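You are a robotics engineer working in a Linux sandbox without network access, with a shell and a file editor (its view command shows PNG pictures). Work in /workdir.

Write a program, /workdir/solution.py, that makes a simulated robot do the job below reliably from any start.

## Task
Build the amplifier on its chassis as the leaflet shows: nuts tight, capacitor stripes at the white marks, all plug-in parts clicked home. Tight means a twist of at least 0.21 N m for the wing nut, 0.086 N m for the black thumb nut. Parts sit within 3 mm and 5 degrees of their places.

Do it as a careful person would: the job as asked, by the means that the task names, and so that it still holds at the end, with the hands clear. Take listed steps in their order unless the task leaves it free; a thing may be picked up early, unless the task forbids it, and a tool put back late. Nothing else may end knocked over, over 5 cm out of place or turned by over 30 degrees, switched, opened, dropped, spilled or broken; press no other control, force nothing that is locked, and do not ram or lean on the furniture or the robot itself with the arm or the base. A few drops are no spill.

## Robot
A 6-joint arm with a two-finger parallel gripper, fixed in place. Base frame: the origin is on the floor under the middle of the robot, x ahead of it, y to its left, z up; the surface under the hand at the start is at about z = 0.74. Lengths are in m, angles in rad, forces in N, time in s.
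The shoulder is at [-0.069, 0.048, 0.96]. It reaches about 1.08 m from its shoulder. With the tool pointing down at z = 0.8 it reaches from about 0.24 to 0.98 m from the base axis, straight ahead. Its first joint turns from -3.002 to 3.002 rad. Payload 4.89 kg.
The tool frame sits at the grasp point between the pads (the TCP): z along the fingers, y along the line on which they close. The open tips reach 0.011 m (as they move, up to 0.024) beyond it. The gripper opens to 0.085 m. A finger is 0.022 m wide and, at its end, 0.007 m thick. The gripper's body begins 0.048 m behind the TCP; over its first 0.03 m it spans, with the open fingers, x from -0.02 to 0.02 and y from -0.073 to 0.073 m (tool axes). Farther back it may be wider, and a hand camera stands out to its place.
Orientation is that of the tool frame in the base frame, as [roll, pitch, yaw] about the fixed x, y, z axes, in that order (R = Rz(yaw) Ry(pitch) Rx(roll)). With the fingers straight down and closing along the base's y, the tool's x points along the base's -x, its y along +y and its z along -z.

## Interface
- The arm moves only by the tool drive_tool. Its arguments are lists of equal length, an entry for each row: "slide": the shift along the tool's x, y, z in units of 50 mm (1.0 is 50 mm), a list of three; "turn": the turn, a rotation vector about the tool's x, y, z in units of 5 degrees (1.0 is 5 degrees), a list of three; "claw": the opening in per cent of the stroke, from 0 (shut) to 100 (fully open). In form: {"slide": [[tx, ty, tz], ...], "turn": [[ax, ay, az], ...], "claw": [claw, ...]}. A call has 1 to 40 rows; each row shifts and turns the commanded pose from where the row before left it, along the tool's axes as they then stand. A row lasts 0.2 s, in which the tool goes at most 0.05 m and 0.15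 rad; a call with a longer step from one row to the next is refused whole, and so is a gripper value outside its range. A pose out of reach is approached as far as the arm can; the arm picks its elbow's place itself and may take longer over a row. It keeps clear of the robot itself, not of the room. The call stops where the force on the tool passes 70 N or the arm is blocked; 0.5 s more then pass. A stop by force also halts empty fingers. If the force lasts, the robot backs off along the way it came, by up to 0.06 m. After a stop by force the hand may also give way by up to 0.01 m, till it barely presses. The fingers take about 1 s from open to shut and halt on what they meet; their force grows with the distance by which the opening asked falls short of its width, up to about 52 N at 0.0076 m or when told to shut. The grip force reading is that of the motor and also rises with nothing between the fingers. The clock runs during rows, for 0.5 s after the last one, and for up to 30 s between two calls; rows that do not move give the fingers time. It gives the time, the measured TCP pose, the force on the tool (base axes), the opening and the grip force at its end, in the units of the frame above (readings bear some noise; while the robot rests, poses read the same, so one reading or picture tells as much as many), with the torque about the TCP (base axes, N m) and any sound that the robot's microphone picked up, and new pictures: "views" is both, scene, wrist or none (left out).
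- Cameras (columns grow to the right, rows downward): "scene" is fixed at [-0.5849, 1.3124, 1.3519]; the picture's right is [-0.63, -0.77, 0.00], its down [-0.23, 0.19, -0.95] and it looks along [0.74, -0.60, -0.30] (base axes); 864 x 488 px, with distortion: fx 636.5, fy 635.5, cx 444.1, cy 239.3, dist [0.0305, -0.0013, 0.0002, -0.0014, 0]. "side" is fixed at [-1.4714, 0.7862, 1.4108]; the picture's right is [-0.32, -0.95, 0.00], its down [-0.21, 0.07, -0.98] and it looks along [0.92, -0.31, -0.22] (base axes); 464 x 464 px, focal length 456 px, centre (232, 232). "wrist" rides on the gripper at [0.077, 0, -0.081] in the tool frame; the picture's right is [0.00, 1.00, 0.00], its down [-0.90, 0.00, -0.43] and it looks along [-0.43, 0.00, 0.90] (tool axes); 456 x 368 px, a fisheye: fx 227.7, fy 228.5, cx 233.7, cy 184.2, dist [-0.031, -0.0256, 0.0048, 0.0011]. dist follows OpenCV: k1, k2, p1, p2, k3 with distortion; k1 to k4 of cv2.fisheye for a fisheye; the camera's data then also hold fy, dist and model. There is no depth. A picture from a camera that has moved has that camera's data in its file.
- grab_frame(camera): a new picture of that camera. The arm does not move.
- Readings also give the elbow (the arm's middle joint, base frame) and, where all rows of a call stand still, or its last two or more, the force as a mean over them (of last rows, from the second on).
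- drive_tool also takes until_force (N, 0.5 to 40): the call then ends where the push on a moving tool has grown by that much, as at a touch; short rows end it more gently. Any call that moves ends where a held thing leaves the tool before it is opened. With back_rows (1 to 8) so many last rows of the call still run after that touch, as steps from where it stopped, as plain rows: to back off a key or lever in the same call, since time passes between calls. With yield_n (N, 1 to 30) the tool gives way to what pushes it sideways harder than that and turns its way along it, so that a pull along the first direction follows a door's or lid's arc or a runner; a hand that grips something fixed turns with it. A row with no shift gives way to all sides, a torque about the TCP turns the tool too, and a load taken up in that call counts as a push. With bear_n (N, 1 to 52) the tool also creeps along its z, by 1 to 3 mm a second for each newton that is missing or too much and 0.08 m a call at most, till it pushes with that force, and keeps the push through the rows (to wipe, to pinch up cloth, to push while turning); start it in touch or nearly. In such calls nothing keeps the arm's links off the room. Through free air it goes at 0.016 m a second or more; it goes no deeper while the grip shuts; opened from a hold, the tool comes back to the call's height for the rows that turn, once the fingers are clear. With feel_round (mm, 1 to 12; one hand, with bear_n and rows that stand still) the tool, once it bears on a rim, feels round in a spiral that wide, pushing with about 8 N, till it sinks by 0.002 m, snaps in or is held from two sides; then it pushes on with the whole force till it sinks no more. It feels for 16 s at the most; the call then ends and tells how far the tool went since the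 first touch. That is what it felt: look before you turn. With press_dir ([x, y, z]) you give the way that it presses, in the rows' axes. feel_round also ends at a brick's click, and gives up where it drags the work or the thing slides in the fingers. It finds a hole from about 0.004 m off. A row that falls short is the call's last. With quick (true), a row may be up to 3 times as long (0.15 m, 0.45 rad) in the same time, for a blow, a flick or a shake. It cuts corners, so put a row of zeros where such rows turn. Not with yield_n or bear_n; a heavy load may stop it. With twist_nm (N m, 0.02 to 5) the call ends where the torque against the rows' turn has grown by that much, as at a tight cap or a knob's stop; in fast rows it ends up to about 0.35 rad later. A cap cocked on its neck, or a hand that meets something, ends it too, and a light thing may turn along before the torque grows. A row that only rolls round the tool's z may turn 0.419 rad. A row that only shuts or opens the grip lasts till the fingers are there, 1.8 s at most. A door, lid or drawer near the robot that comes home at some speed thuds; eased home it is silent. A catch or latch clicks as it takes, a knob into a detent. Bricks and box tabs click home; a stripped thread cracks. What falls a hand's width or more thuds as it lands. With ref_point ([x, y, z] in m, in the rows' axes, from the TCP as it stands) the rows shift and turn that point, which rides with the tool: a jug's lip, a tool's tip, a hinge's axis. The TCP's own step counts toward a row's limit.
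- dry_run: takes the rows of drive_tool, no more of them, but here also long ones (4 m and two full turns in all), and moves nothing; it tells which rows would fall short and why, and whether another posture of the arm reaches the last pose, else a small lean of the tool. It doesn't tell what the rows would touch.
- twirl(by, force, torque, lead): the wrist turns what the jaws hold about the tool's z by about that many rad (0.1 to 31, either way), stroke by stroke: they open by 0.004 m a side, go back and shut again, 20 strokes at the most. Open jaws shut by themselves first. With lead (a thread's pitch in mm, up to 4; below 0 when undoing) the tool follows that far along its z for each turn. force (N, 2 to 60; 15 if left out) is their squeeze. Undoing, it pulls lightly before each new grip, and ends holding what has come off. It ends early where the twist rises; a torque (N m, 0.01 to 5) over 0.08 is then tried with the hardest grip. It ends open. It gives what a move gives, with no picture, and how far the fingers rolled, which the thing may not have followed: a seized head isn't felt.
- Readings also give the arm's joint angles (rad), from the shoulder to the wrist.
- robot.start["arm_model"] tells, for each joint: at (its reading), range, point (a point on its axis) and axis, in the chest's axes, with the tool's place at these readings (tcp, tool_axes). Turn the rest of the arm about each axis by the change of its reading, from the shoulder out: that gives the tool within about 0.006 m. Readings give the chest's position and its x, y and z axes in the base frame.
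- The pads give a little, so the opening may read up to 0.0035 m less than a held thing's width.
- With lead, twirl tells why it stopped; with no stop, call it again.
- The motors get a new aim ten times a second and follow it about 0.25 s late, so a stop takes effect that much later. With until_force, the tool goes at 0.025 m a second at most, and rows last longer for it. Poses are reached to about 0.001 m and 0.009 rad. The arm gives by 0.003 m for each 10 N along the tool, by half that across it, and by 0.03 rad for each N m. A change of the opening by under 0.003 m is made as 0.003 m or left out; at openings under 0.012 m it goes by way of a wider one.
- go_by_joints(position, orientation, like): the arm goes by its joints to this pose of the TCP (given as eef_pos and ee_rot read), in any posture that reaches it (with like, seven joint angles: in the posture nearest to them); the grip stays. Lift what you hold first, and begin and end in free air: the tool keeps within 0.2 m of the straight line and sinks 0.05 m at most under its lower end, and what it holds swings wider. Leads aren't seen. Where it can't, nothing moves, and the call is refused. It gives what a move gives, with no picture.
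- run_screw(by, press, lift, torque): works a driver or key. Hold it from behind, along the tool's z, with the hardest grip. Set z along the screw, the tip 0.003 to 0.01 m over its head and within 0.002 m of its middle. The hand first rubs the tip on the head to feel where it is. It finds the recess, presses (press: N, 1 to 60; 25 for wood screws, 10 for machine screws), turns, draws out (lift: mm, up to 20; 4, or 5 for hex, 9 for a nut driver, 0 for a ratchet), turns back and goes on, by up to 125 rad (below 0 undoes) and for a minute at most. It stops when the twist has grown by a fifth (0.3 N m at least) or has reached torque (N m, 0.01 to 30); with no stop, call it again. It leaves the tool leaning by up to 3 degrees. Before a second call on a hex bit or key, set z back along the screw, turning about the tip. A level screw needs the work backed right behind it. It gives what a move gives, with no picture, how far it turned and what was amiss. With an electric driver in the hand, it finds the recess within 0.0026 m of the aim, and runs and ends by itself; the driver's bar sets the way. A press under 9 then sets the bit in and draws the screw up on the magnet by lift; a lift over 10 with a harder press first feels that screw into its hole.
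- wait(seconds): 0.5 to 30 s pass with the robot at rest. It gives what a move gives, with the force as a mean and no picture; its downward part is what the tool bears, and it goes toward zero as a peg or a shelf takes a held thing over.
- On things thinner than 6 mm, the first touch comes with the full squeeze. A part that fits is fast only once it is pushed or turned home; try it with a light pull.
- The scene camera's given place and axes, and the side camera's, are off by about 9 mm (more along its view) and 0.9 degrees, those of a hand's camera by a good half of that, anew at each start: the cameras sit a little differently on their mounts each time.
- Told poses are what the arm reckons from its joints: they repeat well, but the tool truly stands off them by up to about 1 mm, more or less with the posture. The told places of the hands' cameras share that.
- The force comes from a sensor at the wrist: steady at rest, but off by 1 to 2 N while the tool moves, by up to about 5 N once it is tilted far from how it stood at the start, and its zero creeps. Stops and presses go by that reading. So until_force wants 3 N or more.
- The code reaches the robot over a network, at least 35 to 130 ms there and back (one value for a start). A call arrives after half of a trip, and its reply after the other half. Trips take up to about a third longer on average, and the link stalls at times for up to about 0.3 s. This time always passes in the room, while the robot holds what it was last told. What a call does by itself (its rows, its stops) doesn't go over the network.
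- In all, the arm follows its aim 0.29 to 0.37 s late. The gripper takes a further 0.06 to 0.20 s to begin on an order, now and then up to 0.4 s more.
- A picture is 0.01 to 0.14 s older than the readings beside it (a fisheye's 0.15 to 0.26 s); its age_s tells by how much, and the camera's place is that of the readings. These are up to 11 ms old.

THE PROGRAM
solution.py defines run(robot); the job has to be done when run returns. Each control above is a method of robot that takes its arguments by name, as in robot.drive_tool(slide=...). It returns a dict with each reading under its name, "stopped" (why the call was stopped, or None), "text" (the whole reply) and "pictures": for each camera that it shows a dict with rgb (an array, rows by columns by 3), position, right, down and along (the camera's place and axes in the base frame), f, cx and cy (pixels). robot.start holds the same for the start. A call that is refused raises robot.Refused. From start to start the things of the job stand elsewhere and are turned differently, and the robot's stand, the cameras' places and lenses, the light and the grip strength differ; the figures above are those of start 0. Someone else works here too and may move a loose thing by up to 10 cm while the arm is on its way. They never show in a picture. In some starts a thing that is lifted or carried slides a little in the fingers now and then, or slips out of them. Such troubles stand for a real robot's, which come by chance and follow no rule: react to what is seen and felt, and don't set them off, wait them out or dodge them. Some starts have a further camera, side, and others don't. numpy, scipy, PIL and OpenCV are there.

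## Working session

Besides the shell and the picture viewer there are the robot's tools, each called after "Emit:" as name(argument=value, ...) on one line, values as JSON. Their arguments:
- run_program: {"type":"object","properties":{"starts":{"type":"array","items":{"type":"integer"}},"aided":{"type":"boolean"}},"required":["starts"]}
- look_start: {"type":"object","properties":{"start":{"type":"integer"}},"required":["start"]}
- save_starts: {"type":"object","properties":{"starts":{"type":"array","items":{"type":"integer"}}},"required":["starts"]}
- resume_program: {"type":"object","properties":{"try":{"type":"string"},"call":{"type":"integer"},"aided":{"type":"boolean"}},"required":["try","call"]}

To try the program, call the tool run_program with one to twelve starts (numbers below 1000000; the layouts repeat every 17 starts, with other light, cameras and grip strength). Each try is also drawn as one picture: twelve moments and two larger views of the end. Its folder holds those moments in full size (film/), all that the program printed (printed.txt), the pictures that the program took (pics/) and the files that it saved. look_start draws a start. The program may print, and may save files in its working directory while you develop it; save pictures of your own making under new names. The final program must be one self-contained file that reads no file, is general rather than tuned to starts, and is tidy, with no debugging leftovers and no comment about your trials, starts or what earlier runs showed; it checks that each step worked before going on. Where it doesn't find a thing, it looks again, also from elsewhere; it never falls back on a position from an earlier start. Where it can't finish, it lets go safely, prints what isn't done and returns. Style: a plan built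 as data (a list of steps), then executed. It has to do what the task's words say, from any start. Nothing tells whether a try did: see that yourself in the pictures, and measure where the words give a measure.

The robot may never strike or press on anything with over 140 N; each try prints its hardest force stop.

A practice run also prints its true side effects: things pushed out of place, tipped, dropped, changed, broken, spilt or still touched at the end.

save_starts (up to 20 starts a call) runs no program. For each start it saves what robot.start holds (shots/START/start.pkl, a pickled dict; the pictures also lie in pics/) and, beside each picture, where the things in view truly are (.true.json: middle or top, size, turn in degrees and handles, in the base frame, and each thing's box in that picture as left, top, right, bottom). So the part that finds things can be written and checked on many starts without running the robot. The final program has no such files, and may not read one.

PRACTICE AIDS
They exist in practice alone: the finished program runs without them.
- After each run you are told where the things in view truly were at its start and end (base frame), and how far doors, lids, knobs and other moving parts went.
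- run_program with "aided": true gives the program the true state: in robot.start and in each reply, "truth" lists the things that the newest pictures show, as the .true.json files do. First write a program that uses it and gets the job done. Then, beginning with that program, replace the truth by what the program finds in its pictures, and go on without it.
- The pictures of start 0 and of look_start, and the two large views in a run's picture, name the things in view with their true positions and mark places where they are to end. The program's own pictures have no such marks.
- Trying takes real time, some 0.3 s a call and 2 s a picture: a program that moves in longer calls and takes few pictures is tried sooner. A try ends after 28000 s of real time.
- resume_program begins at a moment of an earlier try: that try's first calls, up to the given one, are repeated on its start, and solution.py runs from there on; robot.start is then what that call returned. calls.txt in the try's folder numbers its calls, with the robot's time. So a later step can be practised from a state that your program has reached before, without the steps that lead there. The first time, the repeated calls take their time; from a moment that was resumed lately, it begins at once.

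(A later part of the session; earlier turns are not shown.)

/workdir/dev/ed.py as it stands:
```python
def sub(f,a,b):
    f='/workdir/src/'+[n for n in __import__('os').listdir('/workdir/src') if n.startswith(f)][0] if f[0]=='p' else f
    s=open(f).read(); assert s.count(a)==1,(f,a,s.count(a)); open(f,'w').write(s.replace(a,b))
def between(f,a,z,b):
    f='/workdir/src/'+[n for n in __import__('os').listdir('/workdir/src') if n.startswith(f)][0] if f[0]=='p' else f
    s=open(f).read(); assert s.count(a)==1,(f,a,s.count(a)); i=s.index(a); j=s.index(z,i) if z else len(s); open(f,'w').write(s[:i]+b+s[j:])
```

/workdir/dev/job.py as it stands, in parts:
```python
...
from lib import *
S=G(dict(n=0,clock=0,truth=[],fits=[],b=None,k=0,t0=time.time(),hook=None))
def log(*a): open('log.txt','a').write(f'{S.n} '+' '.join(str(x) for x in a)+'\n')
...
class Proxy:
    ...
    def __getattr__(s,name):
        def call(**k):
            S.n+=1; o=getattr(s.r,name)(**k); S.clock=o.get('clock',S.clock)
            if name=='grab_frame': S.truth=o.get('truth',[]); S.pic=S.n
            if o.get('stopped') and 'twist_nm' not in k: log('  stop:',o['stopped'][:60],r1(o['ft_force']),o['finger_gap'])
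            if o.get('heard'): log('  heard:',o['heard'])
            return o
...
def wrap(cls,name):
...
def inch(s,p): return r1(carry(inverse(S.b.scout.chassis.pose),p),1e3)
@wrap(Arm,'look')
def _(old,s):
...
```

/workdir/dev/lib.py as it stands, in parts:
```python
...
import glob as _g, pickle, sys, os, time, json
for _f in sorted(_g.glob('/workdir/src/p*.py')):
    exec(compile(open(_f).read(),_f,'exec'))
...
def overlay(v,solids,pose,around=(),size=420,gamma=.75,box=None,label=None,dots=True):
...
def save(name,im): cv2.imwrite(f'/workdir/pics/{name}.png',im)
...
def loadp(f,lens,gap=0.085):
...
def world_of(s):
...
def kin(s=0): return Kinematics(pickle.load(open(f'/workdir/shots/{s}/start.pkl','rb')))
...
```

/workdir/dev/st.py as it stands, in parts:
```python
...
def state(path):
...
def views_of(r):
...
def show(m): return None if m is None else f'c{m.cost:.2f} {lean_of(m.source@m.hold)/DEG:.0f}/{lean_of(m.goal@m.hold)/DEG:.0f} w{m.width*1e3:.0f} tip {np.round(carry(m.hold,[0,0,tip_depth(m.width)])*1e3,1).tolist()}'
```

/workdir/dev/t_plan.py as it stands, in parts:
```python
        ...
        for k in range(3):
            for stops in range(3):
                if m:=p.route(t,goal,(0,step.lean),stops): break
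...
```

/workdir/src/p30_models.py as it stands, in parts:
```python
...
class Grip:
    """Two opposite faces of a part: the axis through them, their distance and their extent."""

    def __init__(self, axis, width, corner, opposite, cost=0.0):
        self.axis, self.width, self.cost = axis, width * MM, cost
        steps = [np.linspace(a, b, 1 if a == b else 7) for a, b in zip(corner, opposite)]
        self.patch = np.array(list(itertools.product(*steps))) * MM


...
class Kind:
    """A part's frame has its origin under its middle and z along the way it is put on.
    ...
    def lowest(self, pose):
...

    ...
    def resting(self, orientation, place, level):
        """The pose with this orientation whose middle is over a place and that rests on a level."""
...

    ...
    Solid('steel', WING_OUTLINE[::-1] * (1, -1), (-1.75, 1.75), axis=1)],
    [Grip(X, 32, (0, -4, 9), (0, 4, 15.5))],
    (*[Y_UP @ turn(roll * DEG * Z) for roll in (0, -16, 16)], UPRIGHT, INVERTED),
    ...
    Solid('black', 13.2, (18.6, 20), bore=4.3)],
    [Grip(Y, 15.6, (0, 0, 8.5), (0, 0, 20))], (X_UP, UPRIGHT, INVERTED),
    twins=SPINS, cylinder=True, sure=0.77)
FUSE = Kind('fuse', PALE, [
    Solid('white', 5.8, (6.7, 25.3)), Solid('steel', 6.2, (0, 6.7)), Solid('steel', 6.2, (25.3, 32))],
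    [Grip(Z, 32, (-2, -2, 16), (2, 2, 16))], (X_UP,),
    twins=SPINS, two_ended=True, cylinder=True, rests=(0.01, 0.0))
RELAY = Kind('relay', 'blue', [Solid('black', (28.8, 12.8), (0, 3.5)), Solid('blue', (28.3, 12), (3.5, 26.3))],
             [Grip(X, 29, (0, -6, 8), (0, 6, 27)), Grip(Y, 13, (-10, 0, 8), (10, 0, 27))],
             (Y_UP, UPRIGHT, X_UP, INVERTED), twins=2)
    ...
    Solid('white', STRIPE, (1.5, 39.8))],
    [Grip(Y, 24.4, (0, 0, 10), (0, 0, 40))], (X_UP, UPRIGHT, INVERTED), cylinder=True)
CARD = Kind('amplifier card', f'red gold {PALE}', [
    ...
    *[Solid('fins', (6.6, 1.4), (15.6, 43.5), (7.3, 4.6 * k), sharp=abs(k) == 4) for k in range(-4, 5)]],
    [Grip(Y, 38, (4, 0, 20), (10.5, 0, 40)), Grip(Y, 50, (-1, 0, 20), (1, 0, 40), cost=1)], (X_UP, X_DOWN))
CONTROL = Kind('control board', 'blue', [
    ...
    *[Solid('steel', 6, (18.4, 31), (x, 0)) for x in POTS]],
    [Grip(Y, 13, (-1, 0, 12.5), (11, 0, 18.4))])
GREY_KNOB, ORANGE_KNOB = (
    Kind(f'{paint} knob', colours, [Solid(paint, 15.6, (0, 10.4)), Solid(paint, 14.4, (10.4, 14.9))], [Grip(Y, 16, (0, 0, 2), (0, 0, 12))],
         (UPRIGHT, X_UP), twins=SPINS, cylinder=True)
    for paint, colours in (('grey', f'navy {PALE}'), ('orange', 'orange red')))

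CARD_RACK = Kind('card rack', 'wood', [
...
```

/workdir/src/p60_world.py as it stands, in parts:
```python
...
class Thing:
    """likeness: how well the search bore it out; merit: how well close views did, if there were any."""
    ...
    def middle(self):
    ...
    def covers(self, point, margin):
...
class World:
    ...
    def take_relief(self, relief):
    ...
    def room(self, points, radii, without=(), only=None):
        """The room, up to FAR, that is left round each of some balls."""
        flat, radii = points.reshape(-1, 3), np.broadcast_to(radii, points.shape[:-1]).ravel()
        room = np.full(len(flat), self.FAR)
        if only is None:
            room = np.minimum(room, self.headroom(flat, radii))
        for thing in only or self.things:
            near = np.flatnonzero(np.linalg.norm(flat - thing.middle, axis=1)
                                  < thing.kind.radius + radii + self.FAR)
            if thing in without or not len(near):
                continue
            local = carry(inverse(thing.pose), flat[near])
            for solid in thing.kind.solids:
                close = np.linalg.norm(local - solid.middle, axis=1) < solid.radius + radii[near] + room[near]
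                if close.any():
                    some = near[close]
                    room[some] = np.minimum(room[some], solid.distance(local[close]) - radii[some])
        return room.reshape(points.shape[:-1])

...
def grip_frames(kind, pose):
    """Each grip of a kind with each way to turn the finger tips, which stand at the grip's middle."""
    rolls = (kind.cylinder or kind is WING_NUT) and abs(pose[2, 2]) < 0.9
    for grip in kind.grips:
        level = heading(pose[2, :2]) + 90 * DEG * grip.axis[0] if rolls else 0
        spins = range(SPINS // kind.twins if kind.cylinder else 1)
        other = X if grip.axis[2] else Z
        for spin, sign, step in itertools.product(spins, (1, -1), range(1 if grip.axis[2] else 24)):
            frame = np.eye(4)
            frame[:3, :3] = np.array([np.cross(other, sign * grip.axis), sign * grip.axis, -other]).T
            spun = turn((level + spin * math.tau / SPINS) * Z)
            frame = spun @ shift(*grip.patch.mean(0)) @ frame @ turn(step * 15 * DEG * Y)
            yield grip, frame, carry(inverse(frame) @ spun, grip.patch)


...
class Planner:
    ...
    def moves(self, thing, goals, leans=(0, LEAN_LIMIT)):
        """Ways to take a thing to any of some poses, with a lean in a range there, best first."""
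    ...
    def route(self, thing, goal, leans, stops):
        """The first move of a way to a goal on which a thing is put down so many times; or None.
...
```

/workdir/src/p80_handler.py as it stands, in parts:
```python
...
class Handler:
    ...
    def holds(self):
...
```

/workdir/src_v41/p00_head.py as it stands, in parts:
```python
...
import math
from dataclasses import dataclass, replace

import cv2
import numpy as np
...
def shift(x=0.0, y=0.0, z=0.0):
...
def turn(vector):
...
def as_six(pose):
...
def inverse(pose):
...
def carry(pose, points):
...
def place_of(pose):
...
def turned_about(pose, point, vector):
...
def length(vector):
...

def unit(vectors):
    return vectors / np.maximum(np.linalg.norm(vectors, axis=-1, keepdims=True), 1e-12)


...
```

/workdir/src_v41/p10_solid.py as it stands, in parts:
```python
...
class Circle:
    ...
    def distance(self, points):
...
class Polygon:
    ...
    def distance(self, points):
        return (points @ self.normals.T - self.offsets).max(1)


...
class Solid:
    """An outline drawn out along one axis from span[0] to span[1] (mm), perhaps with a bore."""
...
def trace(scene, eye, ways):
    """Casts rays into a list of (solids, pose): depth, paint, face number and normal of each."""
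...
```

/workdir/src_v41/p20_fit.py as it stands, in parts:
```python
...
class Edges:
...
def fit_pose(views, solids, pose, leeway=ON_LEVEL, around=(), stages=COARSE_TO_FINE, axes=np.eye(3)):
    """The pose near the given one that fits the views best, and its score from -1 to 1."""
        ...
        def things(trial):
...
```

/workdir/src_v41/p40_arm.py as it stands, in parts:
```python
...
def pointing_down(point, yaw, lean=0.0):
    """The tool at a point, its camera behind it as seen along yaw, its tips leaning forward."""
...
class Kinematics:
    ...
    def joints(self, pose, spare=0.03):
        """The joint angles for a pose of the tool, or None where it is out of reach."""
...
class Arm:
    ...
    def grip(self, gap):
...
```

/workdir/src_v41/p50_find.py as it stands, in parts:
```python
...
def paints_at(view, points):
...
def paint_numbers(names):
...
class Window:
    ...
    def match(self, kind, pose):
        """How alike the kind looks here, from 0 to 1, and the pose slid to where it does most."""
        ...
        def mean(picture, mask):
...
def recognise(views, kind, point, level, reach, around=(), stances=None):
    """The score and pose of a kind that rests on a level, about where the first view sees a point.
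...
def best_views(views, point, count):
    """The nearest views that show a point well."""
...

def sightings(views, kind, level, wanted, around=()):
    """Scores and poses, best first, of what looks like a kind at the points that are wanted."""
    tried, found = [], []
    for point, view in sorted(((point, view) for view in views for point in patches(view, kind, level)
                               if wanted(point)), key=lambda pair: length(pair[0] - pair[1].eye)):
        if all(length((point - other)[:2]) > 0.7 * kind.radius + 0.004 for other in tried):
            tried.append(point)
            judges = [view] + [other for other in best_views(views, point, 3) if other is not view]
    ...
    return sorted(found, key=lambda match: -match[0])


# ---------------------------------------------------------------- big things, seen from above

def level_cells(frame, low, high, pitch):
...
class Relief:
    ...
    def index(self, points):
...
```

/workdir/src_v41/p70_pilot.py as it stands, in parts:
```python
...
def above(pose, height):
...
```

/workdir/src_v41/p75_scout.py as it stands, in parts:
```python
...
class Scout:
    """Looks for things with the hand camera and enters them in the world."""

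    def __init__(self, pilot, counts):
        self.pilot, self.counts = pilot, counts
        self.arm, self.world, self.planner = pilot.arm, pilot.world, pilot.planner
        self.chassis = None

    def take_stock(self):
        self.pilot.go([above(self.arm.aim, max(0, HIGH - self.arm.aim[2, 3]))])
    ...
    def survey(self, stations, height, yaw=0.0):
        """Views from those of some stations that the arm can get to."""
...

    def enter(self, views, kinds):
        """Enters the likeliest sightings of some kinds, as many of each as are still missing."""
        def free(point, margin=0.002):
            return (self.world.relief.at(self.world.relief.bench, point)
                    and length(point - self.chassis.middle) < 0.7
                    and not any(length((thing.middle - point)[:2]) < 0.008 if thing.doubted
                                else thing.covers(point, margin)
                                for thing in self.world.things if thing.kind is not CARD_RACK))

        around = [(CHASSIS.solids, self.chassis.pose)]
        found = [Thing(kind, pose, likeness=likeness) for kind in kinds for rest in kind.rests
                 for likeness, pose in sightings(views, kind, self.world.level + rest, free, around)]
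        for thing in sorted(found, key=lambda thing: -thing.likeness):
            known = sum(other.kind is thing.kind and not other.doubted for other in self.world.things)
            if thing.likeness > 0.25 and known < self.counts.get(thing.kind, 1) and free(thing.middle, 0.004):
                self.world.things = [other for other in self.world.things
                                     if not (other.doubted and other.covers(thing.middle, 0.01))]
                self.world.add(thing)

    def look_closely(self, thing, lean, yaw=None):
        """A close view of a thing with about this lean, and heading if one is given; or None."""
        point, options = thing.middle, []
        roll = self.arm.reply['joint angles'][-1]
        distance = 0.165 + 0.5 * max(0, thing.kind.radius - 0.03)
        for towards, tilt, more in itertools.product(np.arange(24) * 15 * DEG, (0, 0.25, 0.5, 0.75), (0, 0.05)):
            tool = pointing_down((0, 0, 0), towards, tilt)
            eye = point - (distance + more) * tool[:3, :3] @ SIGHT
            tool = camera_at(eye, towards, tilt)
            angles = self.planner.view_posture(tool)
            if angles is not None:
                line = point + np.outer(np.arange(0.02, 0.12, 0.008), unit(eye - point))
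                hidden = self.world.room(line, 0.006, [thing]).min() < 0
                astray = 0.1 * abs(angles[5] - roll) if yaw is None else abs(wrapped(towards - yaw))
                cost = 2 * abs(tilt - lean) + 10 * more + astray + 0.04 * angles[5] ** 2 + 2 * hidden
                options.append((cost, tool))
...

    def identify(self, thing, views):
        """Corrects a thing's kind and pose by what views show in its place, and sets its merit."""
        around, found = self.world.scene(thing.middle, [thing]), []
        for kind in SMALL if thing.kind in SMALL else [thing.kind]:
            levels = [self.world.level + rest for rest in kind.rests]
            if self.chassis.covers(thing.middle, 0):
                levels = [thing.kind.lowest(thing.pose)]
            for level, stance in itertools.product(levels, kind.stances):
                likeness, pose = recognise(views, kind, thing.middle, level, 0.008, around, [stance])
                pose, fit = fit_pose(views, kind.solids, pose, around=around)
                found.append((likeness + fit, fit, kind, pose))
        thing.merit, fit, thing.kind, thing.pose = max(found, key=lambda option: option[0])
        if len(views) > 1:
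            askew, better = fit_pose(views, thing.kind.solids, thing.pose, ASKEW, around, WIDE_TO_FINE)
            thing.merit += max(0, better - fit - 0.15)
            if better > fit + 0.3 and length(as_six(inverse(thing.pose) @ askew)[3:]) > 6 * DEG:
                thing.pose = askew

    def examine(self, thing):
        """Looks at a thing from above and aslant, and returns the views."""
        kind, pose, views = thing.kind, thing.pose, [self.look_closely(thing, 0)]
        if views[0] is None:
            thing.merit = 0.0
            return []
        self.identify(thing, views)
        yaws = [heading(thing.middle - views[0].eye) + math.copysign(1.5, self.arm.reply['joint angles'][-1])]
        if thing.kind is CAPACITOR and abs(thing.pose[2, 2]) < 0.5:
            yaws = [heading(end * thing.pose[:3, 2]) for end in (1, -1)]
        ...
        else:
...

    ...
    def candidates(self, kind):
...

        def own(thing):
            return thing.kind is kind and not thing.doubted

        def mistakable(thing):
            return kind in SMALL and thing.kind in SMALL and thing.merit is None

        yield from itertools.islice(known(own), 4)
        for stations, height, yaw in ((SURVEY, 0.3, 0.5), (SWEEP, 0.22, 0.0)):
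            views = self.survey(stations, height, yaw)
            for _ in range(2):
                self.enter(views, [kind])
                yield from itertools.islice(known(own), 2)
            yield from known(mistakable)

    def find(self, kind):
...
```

```bash
cd /workdir/dev; cat > t2.py <<'E'
from st import *
for s in (0,1,4,6,9):
    k=kin(s); print(s,k.base,k.upper,k.fore,k.wrist,k.hand,k.aside)
k=kin(0); print(k.limits)
for z in (.765,.83):
  for r in np.arange(.93,.99,.005):
    a=k.joints(pointing_down(np.r_[k.base[:2]+[r,0],z],0),-.02)
    print(z,round(r,3),None if a is None else a.round(2))
C,V,K,truth=survey(0); print([t for t in truth if 'relay' in t['name']])
w,C=world_of(0); t=[t for t in w.things if t.kind is RELAY][0]; print(t.pose)
E
python t2.py
```

```text
0 [0.0601 0.0002 0.9598] 0.4250360678758831 0.39208388132375394 0.10002709000000001 0.24202347999999999 0.13397695999999998
1 [0.0599 0.     0.96  ] 0.42496847257496534 0.39200341831329866 0.10004338 0.24207141999999998 0.13395312
4 [ 0.0599 -0.0001  0.96  ] 0.4250319363825703 0.3919718441936479 0.10002616 0.24208651999999997 0.13396856
6 [0.06   0.0001 0.96  ] 0.4250085589584636 0.39200740745580454 0.09998862000000004 0.24204072999999998 0.13404919
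9 [0.06   0.0001 0.9601] 0.42500020731336396 0.3919927759755417 0.09993643000000003 0.24198511 0.13404549
[[-2.9671  2.9671]
 [-1.6581  1.9548]
 [ 0.0349  2.8623]
 [-1.1519  4.7648]
 [-2.9671  2.9671]
 [-3.0543  3.0543]]
0.765 0.93 None
0.765 0.935 None
0.765 0.94 None
0.765 0.945 None
0.765 0.95 None
0.765 0.955 None
0.765 0.96 None
0.765 0.965 None
0.765 0.97 None
0.765 0.975 None
0.765 0.98 None
0.765 0.985 None
0.83 0.93 None
0.83 0.935 None
0.83 0.94 None
0.83 0.945 None
0.83 0.95 None
0.83 0.955 None
0.83 0.96 None
0.83 0.965 None
0.83 0.97 None
0.83 0.975 None
0.83 0.98 None
0.83 0.985 None
[{'name': 'blue relay', 'centre': [0.267, 0.927, 0.746], 'size': [0.029, 0.013, 0.027], 'yaw': -96.0, 'tilt': 90, 'foot_top_z': [0.74, 0.753]}]
[[-0.1117  0.     -0.9937  0.2806]
 [-0.9937 -0.      0.1117  0.9248]
 [-0.      1.      0.      0.7465]
 [ 0.      0.      0.      1.    ]]
```

```bash
cd /workdir/dev; python - <<'E'
from ed import *
sub('p60',"range(1 if grip.axis[2] else 24)):","steps):")
sub('p60',"        other = X if grip.axis[2] else Z\n","        other, steps = X if grip.axis[2] else Z, range(1 if grip.axis[2] and kind.cylinder else 24)\n")
sub('p30','''    """Two opposite faces of a part: the axis through them, their distance and their extent."""''','''    """Two opposite faces of a part: the axis through them, their distance and their extent.

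    A grip with a cost is a makeshift for a part that lies far off or close to another.
    """''')
sub('p30',"[Grip(X, 32, (0, -4, 9), (0, 4, 15.5))],","[Grip(X, 32, (0, -4, 9), (0, 4, 15.5)), Grip(Z, 16, (-8, -4, 8), (8, 4, 8), cost=2),\n     Grip(Y, 3.5, (-8, 0, 11), (8, 0, 16), cost=2)],")
sub('p30',"[Grip(Y, 15.6, (0, 0, 8.5), (0, 0, 20))], (X_UP, UPRIGHT, INVERTED),\n    twins","[Grip(Y, 15.6, (0, 0, 8.5), (0, 0, 20)), Grip(Z, 20, (-3, -3, 10), (3, 3, 10), cost=2)],\n    (X_UP, UPRIGHT, INVERTED), twins")
sub('p30',"[Grip(Z, 32, (-2, -2, 16), (2, 2, 16))], (X_UP,),","[Grip(Z, 32, (-2, -2, 16), (2, 2, 16)), Grip(Y, 6, (0, 0, 10), (0, 0, 22), cost=2)], (X_UP,),")
sub('p30',"Grip(Y, 13, (-10, 0, 8), (10, 0, 27))],","Grip(Y, 13, (-10, 0, 8), (10, 0, 27)),\n              Grip(Z, 26.6, (-8, -5, 13.3), (8, 5, 13.3), cost=2)],")
sub('p30',"[Grip(Y, 24.4, (0, 0, 10), (0, 0, 40))], (X_UP","[Grip(Y, 24.4, (0, 0, 10), (0, 0, 40)), Grip(Z, 40, (-6, -6, 20), (6, 6, 20), cost=2)],\n    (X_UP")
sub('p30',"Grip(Y, 50, (-1, 0, 20), (1, 0, 40), cost=1)], (X_UP, X_DOWN))","Grip(Y, 50, (-1, 0, 20), (1, 0, 40), cost=2),\n     Grip(Z, 43.6, (-1, -8, 21.8), (1, 8, 21.8), cost=2)], (X_UP, X_DOWN))")
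sub('p30',"[Grip(Y, 13, (-1, 0, 12.5), (11, 0, 18.4))])","[Grip(Y, 13, (-1, 0, 12.5), (11, 0, 18.4)), Grip(X, 6, (5, 0, 20), (5, 0, 31), cost=2)])")
between('p30',"GREY_KNOB, ORANGE_KNOB = (","    for paint, colours in","""GREY_KNOB, ORANGE_KNOB = (
    Kind(f'{paint} knob', colours, [Solid(paint, 15.6, (0, 10.4)), Solid(paint, 14.4, (10.4, 14.9))],
         [Grip(Y, 16, (0, 0, 2), (0, 0, 12)), Grip(Z, 15, (-4, -4, 7.5), (4, 4, 7.5), cost=2)],
         (UPRIGHT, X_UP), twins=SPINS, cylinder=True)
""")
E
cat > t2.py <<'E'
from st import *
w,C=world_of(0); p=Planner(w,kin(0)); w.things=w.things[:1]; w.relief.heights[:]=0; w.take_relief(w.relief)
rng=np.random.default_rng(1)
for kind in BIG[:-1]+SMALL[:-1]:
  for st in kind.stances:
    if st is INVERTED or (kind is WING_NUT and 0.01<abs(st[2,0])): continue
    res=[]
    for r in (.95,1.0):
      ok=''
      for yaw in np.arange(0,180,22.5):
        t=Thing(kind,kind.resting(turn(yaw*DEG*Z)@st,p.kinematics.base[:2]+[0,r],w.level)); w.things=w.things[:1]+[t]
        goals=[kind.resting(turn(y*DEG*Z)@st,carry(C,[0,-.2,0]),w.level) for y in (0,60,120,180,240,300)][:1 if kind.cylinder and st is UPRIGHT else 6]
        M=p.moves(t,goals); ok+='-' if not M else 'o' if M[0].cost<.9 else 'x'
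      res.append(ok)
    print(kind.name,st[2,:3].round(),res,flush=True)
E
OMP_NUM_THREADS=1 timeout 570 python t2.py
```

```text
main board [0. 0. 1.] ['oooooooo', 'oooooooo']
rubber pad [0. 0. 1.] ['oooooooo', '--------']
clamp disc [0. 0. 1.] ['oooooooo', '--------']
ring transformer [0. 0. 1.] ['oooooooo', 'oooooooo']
fuse cover [0. 0. 1.] ['oooooooo', 'oooooooo']
control board [0. 0. 1.] ['xooooooo', 'xxooooox']
amplifier card [1. 0. 0.] ['xooooooo', 'xxooooox']
amplifier card [-1.  0.  0.] ['xxxxxxxx', 'xxxxxxxx']
capacitor [1. 0. 0.] ['xooooooo', 'xxooooox']
capacitor [0. 0. 1.] ['oooooooo', 'oooooooo']
relay [0. 1. 0.] ['ooooxooo', 'oooxxxoo']
```

```bash
cd /workdir/dev; sed -i 's/for kind in BIG\[:-1\]+SMALL\[:-1\]:/for kind in SMALL[1:-1]:/; s/for r in (.95,1.0)/for r in (.99,)/; s/(0,60,120,180,240,300)/(0,90)/' t2.py; (OMP_NUM_THREADS=1 timeout 560 python t2.py > /tmp/a.txt 2>&1 &) ; cat > e.py <<'E'
from ed import *
between('p50','def sightings(','# ---------------------------------------------------------------- big things','''def stains(view, kind, level, scene):
    """The points, strongest first, where a view has a kind's colours and the scene does not."""
    pitch = 0.002
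    cells = level_cells(shift(*view.eye[:2], level + kind.middle[2]), (-0.25, -0.25), (0.25, 0.25), pitch)
    paints = paints_at(view, cells)
    expected = trace(scene, view.eye, unit(cells - view.eye).reshape(-1, 3))[1].reshape(paints.shape)
    odd = np.isin(paints, paint_numbers(kind.colours)) & (paints != expected)
    share = cv2.GaussianBlur(np.float32(odd), (0, 0), 0.4 * kind.radius / pitch)
    peaks = (share > 0.12) & (share == cv2.dilate(share, np.ones((int(kind.radius / pitch),) * 2)))
    return cells[peaks][np.argsort(-share[peaks])]


def sightings(views, kind, level, wanted, around=(), hints=patches):
    """Scores and poses, best first, of what looks like a kind at the points that are wanted."""
    tried, found = [], []
    for point, view in sorted(((point, view) for view in views for point in hints(view, kind, level)
                               if wanted(point)), key=lambda pair: length(pair[0] - pair[1].eye)):
        if all(length((point - other)[:2]) > 0.7 * kind.radius + 0.004 for other in tried):
            tried.append(point)
            judges = [view] + [other for other in best_views(views, point, 3) if other is not view]
            found.append(recognise(judges[:3], kind, point, level, 0.5 * kind.radius, around))
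    return sorted(found, key=lambda match: -match[0])


''')
sub('p50','"""The points, strongest first, where a view has a kind\'s colours and the scene does not."""','"""The points where a view has a kind\'s colours and the models of a scene have not."""')
sub('p50',"return cells[peaks][np.argsort(-share[peaks])]","return cells[peaks]")
sub('p00',"from dataclasses import dataclass, replace\n","from dataclasses import dataclass, replace\nfrom functools import partial\n")
sub('p75',"        self.chassis = None\n","        self.chassis = None\n        self.fall = None\n")
sub('p75','''    """Looks for things with the hand camera and enters them in the world."""''','''    """Looks for things with the hand camera and enters them in the world.

    fall is where the hand was when it lost a part, as long as that part is not picked up again.
    """''')
between('p75',"    def enter(self, views, kinds):","    def look_closely(",'''    def enter(self, views, kinds):
        """Enters the likeliest sightings of some kinds, as many of each as are still missing."""
        def free(point, margin=0.002):
            return (self.world.relief.at(self.world.relief.bench, point)
                    and length(point - self.chassis.middle) < 0.75
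                    and not any(length((thing.middle - point)[:2]) < 0.008 if thing.doubted
                                else self.fall is None and thing.covers(point, margin)
                                for thing in self.world.things if thing.kind is not CARD_RACK))

        around = [(CHASSIS.solids, self.chassis.pose)]
        found = self.fallen(views, kinds[0]) if self.fall is not None else [
            Thing(kind, pose, likeness=likeness) for kind in kinds for rest in kind.rests
            for likeness, pose in sightings(views, kind, self.world.level + rest, free, around)]
        for thing in sorted(found, key=lambda thing: -thing.likeness):
            known = sum(other.kind is thing.kind and not other.doubted for other in self.world.things)
            if thing.likeness > 0.25 and known < self.counts.get(thing.kind, 1) and free(thing.middle, 0.004):
                self.world.things = [other for other in self.world.things
                                     if not (other.doubted and other.covers(thing.middle, 0.01))]
                self.world.add(thing)

    def fallen(self, views, kind):
        """What looks like a part that fell, be it on the bench or on other things."""
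        others = [thing for thing in self.world.things if not thing.doubted]
        scene, found = [(thing.kind.solids, thing.pose) for thing in others], []
        for deck, level in [(None, self.world.level), *self.world.decks()]:
            def wanted(point):
                return deck.covers(point, 0.5 * kind.radius) if deck else not self.chassis.covers(point, 0)

            found += [Thing(kind, pose, likeness=likeness) for likeness, pose
                      in sightings(views, kind, level, wanted, scene, partial(stains, scene=scene))]
        return [thing for thing in found
                if all(length(other.middle - thing.middle) > 0.008 for other in others if other.kind is kind)]

''')
between('p75',"    def identify(self, thing, views):","    def examine(",'''    def identify(self, thing, views):
        """Corrects a thing's kind and pose by what views show in its place, and sets its merit."""
        around, found = self.world.scene(thing.middle, [thing]), []
        fell = self.fall is not None
        decks = [level for deck, level in self.world.decks()
                 if deck is not thing and deck.covers(thing.middle, 0.5 * thing.kind.radius)]
        for kind in SMALL if thing.kind in SMALL and not fell else [thing.kind]:
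            levels = [self.world.level + rest for rest in kind.rests]
            if self.chassis.covers(thing.middle, 0):
                levels = decks + [thing.kind.lowest(thing.pose)]
            elif fell:
                levels += decks
            for level, stance in itertools.product(levels, kind.stances):
                likeness, pose = recognise(views, kind, thing.middle, level, 0.008, around, [stance])
                pose, fit = fit_pose(views, kind.solids, pose, around=around)
                found.append((likeness + fit, fit, kind, pose))
        thing.merit, fit, thing.kind, thing.pose = max(found, key=lambda option: option[0])
        if len(views) > 1:
            tilts = [0 * X] + [0.3 * axis for axis in (X, -X, Y, -Y)] * fell
            askew, better = max((fit_pose(views, thing.kind.solids, turned_about(thing.pose, thing.middle, tilt),
                                          ASKEW, around, WIDE_TO_FINE) for tilt in tilts), key=lambda f: f[1])
            thing.merit += max(0, better - fit - 0.15)
            if (better > fit + 0.12 if fell else
                    better > fit + 0.3 and length(as_six(inverse(thing.pose) @ askew)[3:]) > 6 * DEG):
                thing.pose = askew

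''')
between('p75',"        def own(thing):","        for stations, height, yaw in",'''        def own(thing):
            return thing.kind is kind and not thing.doubted and thing not in untouched

        def mistakable(thing):
            return kind in SMALL and thing.kind in SMALL and thing.merit is None and thing not in untouched

        untouched = []
        if self.fall is not None:
            untouched = [thing for thing in self.world.things if thing.likeness < 2]
            if not any(map(own, self.world.things)):
                x, y, _ = carry(inverse(self.chassis.pose), self.fall)
                self.enter(self.survey([(x - 0.05, y - 0.07), (x + 0.05, y - 0.07)], 0.22), [kind])
        yield from itertools.islice(known(own), 4)
''')
E
echo
```

```text
(no output)
```

```bash
cd /workdir/dev; python - <<'E'
s=open('e.py').read()
i=s.index('''between('p75',"        def own(thing):"''')
s=s[:i]+'''between('p75',"        def own(thing):","        for stations, height, yaw in",\'\'\'        def own(thing):
            return thing.kind is kind and not thing.doubted and (thing.fell or self.fall is None)

        def mistakable(thing):
            return kind in SMALL and thing.kind in SMALL and thing.merit is None and self.fall is None

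        if self.fall is not None and not any(map(own, self.world.things)):
            x, y, _ = carry(inverse(self.chassis.pose), self.fall)
            self.enter(self.survey([(x - 0.05, y - 0.07), (x + 0.05, y - 0.07)], 0.22), [kind])
        yield from itertools.islice(known(own), 6)
\'\'\')
sub('p60',"    merit: float = None\\n","    merit: float = None\\n    fell: bool = False\\n")
sub('p75',"        fell = self.fall is not None\\n","")
sub('p75',"thing.kind in SMALL and not fell else","thing.kind in SMALL and not thing.fell else")
sub('p75',"            elif fell:","            elif thing.fell:")
sub('p75',"(X, -X, Y, -Y)] * fell","(X, -X, Y, -Y)] * thing.fell")
sub('p75',"0.12 if fell else","0.12 if thing.fell else")
sub('p75',"found += [Thing(kind, pose, likeness=likeness) for likeness, pose\\n                      in","found += [Thing(kind, pose, likeness=likeness, fell=True) for likeness, pose\\n                      in")
sub('p75',"        for deck, level in [(None, self.world.level), *self.world.decks()]:","        decks = [(deck, level) for deck, level in self.world.decks() if deck.covers(self.fall, 0.2)]\\n        for deck, level in [(None, self.world.level), *decks]:")
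sub('p80',"        self.pilot.held, self.pilot.hold = thing, hold\\n","        self.pilot.held, self.pilot.hold = thing, hold\\n        thing.fell, self.scout.fall = False, None\\n")
between('p80',"        part = self.pilot.held\\n        if part and not self.holds():","        lifted = above","""        empty = self.arm.lost or self.arm.gap < self.arm.claw / 100 * STROKE + 0.0015
        if self.pilot.held and empty:
            self.pilot.held, self.scout.fall = None, place_of(self.arm.pose)
""")
'''
open('e.py','w').write(s)
E
python e.py; python -c "import lib"; sleep 240; cat /tmp/a.txt; grep -B6 -A6 "left the" ../runs/041_start35/log.txt | cut -c1-200; ls ../runs/041_start35 | grep st0
```

```text
fuse [1. 0. 0.] ['ooo---oo']
wing nut [0. 1. 0.] ['oooxxxoo']
wing nut [0. 0. 1.] ['oooxxxoo']
thumb nut [1. 0. 0.] ['xooooooo']
thumb nut [0. 0. 1.] ['oooooooo']
orange knob [0. 0. 1.] ['oooooooo']
orange knob [1. 0. 0.] ['xooooooo']
35 stock 107 s level -0.4 mount [1.8, 1.4, -13.0, 5.1, 7.8, -13.7] [('chassis', 1.0), ('leaflet', 1.0), ('main bo', 0.51), ('rubber ', 0.66), ('clamp d', 0.6), ('ring tr', 0.57), ('fuse co', 0.66), ('
35 == rubber pad on the bolt clock 71 real 107
39  examine rubber pad->rubber pad merit 1.28 at [-306.2, -55.2, 22.0] moved [-2.2, -2.0, -0.0] z [-0.0, -0.0, 1.0]  | true ubber pad d[-0.1, -1.7, -0.4] tilt 0
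39  take cost -0.70 lean 0/0 w56 tip [-0.0, 0.0, 4.0]
48    hover [0.0, 0.1, -0.0] 0.64 gap 0.0557 F [-0.5, 0.3, 0.1]
49   stop: stopped in row 23: the held thing left the tool; the command [-0.1, 0.3, -0.3] 0.0504
49 !! Setback: the arm stopped: stopped in row 23: the held thing left the tool; the commanded pose is now the measured one.
50 == rubber pad on the bolt clock 122 real 160
54  enter 2 views rubber pad [] 1s
54  examine rubber pad->rubber pad merit 0.38 at [-136.0, -8.6, 2.0] moved [-19.5, 6.7, -0.0] z [0.0, 0.0, 1.0] DOUBT 
72  enter 9 views rubber pad [(0.34, [156.5, 448.7, 22.0])] 7s
72  examine rubber pad->rubber pad merit 0.00 at [156.5, 448.7, 22.0] moved [0.0, 0.0, 0.0] z [0.0, 0.0, 1.0] DOUBT 
72 draw need at least one array to concatenate
st0035.pkl
st0050.pkl
st0141.pkl
st0252.pkl
st0371.pkl
st0490.pkl
```

```bash
cd /workdir/dev; python - <<'E'
from ed import *
sub('p30',"Grip(Y, 6, (0, 0, 10), (0, 0, 22), cost=2)","Grip(Y, 6, (-2, 0, 14), (2, 0, 18), cost=2)")
E
sed -i 's/in SMALL\[1:-1\]:/in [FUSE]:/' t2.py; python t2.py; cat > t.py <<'E'
from st import *
r='/workdir/runs/041_start35/'; D,lens=views_of(r); b=state(r+'st0050.pkl'); sc=b.scout; w=b.world
w.things=[t for t in w.things if t.kind is not PAD]
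V=[loadp(D[k][0],lens,D[k][1]) for k in (52,54)]
sc.fall=carry(sc.chassis.pose,[-.116,-.015,.08]); t0=time.time()
F=sc.fallen(V,PAD); print(time.time()-t0,[(round(t.likeness,2),carry(inverse(sc.chassis.pose),t.middle).round(3)) for t in F])
t=max(F,key=lambda t:t.likeness); w.add(t); t0=time.time(); sc.identify(t,V); print(t.merit,carry(inverse(sc.chassis.pose),t.middle),t.pose[2],time.time()-t0)
save('a',np.hstack([overlay(v,PAD.solids,t.pose,w.scene(t.middle,[t])) for v in V]))
step=PLAN[0]; print(show(b.planner.route(t,above(sc.chassis.pose@step.seat,.002),(0,.02),0)))
E
python t.py
```

```text
fuse [1. 0. 0.] ['oooxxxoo']
0.9828276634216309 [(np.float64(0.34), array([ 0.046, -0.158,  0.002])), (np.float64(0.25), array([-0.158,  0.106,  0.002])), (np.float64(0.24), array([-0.173,  0.085,  0.002])), (np.float64(0.23), array([-0.185, -0.042,  0.002])), (np.float64(0.19), array([-0.336, -0.074,  0.002])), (np.float64(0.61), array([-0.11 , -0.042,  0.01 ])), (np.float64(0.46), array([-0.045, -0.065,  0.01 ])), (np.float64(0.37), array([-0.138,  0.059,  0.01 ])), (np.float64(0.3), array([-0.15 ,  0.092,  0.01 ])), (np.float64(0.34), array([ 0.045, -0.153,  0.007]))]
1.2242760295018718 [-0.1111 -0.0382  0.0097] [-0.0044 -0.0079  1.      0.7472] 0.3498053550720215
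c-0.13 1/0 w56 tip [0.0, 0.0, 1.0]
```

View /workdir/pics/a.png

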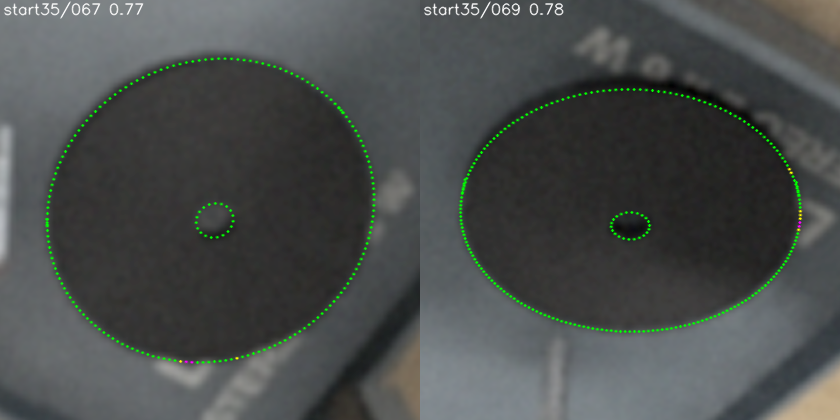

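```bash
cd /workdir/dev; python - <<'E'
from ed import *
sub('p80',"for stops in range(3):","for stops in range(thing.fell, 3):")
E
cat > t2.py <<'E'
from st import *
import cProfile,pstats
w,C=world_of(12); p=Planner(w,kin(12))
t=[t for t in w.things if t.kind is CAPACITOR][0]; goal=C@at(47,0,20)@PLAN[11].seat
pr=cProfile.Profile(); pr.enable(); print(show(p.route(t,goal,(0,.02),1))); pr.disable(); pstats.Stats(pr).sort_stats('cumtime').print_stats(14)
E
OMP_NUM_THREADS=1 python t2.py | cut -c1-130 | tail -22
```

```text
         897924 function calls (897915 primitive calls) in 10.684 seconds

   Ordered by: cumulative time
   List reduced from 182 to 14 due to restriction <14>

   ncalls  tottime  percall  cumtime  percall filename:lineno(function)
      2/1    0.000    0.000   10.685   10.685 /workdir/src/p60_world.py:256(route)
        2    0.007    0.003   10.674    5.337 /workdir/src/p60_world.py:198(moves)
      552    0.008    0.000   10.328    0.019 /workdir/src/p60_world.py:202(cheapest)
      201    0.110    0.001   10.311    0.051 /workdir/src/p60_world.py:184(seating_costs)
      453    2.407    0.005    8.869    0.020 /workdir/src/p60_world.py:75(room)
    21256    4.932    0.000    4.932    0.000 {method 'reduce' of 'numpy.ufunc' objects}
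      817    0.246    0.000    1.311    0.002 /workdir/src/p10_solid.py:145(distance)
      313    0.025    0.000    1.052    0.003 /workdir/src/p60_world.py:69(headroom)
      951    0.129    0.000    0.943    0.001 /workdir/src/p50_find.py:243(at)
      473    0.154    0.000    0.760    0.002 /workdir/src/p10_solid.py:76(distance)
      954    0.001    0.000    0.607    0.001 {method 'max' of 'numpy.ndarray' objects}
      971    0.317    0.000    0.581    0.001 /workdir/src/p50_find.py:240(index)
```

```bash
cd /workdir/dev; python - <<'E'
from ed import *
between('p60',"        for thing in only or self.things:","        return room.reshape","""        centre = flat.mean(0)
        extent = (lengths(flat - centre) + radii).max() + self.FAR
        for thing in only or self.things:
            if thing in without or length(thing.middle - centre) > thing.kind.radius + extent:
                continue
            near = np.flatnonzero(lengths(flat - thing.middle) < thing.kind.radius + radii + self.FAR)
            local = carry(inverse(thing.pose), flat[near])
            for solid in thing.kind.solids:
                close = lengths(local - solid.middle) < solid.radius + radii[near] + room[near]
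                if close.any():
                    some = near[close]
                    room[some] = np.minimum(room[some], solid.distance(local[close]) - radii[some])
""")
sub('p00',"def unit(vectors):\n    return vectors / np.maximum(np.linalg.norm(vectors, axis=-1, keepdims=True), 1e-12)","def lengths(vectors):\n    return np.sqrt(np.einsum('...k,...k->...', vectors, vectors))\n\n\ndef unit(vectors):\n    return vectors / np.maximum(lengths(vectors), 1e-12)[..., None]")
sub('p10',"return (points @ self.normals.T - self.offsets).max(1)","return (self.normals @ points.T - self.offsets[:, None]).max(0)")
import re,glob
for f in glob.glob('/workdir/src/p*.py'):
    s=open(f).read(); t=re.sub(r'np\.linalg\.norm\(((?:[^()]|\([^()]*\))*?), axis=-?1\)',r'lengths(\1)',s)
    if t!=s: open(f,'w').write(t)
sub('/workdir/dev/job.py',"            S.n+=1; o=getattr(s.r,name)(**k);","""            drop=name=='drive_tool' and S.drop and len(k['claw'])>=7
            if drop:
                n=len(k['claw']); i=int(S.rng.integers(n//3,n-2)); S.drop=False; k['claw']=(k['claw'][:i]+[min(100,S.b.handler.move.opening/STROKE*100+30)]*40)[:min(n,i+7)]
                for a in ('slide','turn'): k[a]=k[a][:len(k['claw'])]
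            S.n+=1; o=getattr(s.r,name)(**k)
            if drop: o['stopped']='TEST DROP: the held thing left the tool'
           """)
sub('/workdir/dev/job.py',"hook=None))","hook=None,drop=False,pdrop=0,drops={},rng=np.random.default_rng()))")
sub('/workdir/dev/job.py',"@wrap(Arm,'look')","""@wrap(Pilot,'travel')
def _(old,s,*a,**k):
    if s.held and S.pdrop and not S.drops.get(S.left) and S.rng.random()<S.pdrop: S.drop=True
    armed=S.drop
    try: return old(s,*a,**k)
    finally:
        if armed and not S.drop: S.drops[S.left]=1
        S.drop=False
@wrap(Arm,'look')""")
E
grep -n "linalg.norm" ../src/*.py; OMP_NUM_THREADS=1 python t2.py | cut -c1-130 | head -12; cat ../solution.py; python -c "import job"
```

```text
../src/p00_head.py:77:    return float(np.linalg.norm(vector))
../src/p20_fit.py:73:        bent = angle = np.maximum(np.linalg.norm(flat, axis=-1, keepdims=True), 1e-9)
c-0.44 30/60 w24 tip [-5.6, 0.0, 21.7]
         1036215 function calls (1036206 primitive calls) in 5.181 seconds

   Ordered by: cumulative time
   List reduced from 185 to 14 due to restriction <14>

   ncalls  tottime  percall  cumtime  percall filename:lineno(function)
      2/1    0.000    0.000    5.181    5.181 /workdir/src/p60_world.py:257(route)
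        2    0.007    0.004    5.174    2.587 /workdir/src/p60_world.py:199(moves)
      552    0.008    0.000    4.830    0.009 /workdir/src/p60_world.py:203(cheapest)
      201    0.106    0.001    4.813    0.024 /workdir/src/p60_world.py:185(seating_costs)
      453    1.358    0.003    3.391    0.007 /workdir/src/p60_world.py:75(room)
import sys; sys.path.insert(0,'/workdir/dev')
from job import run
```

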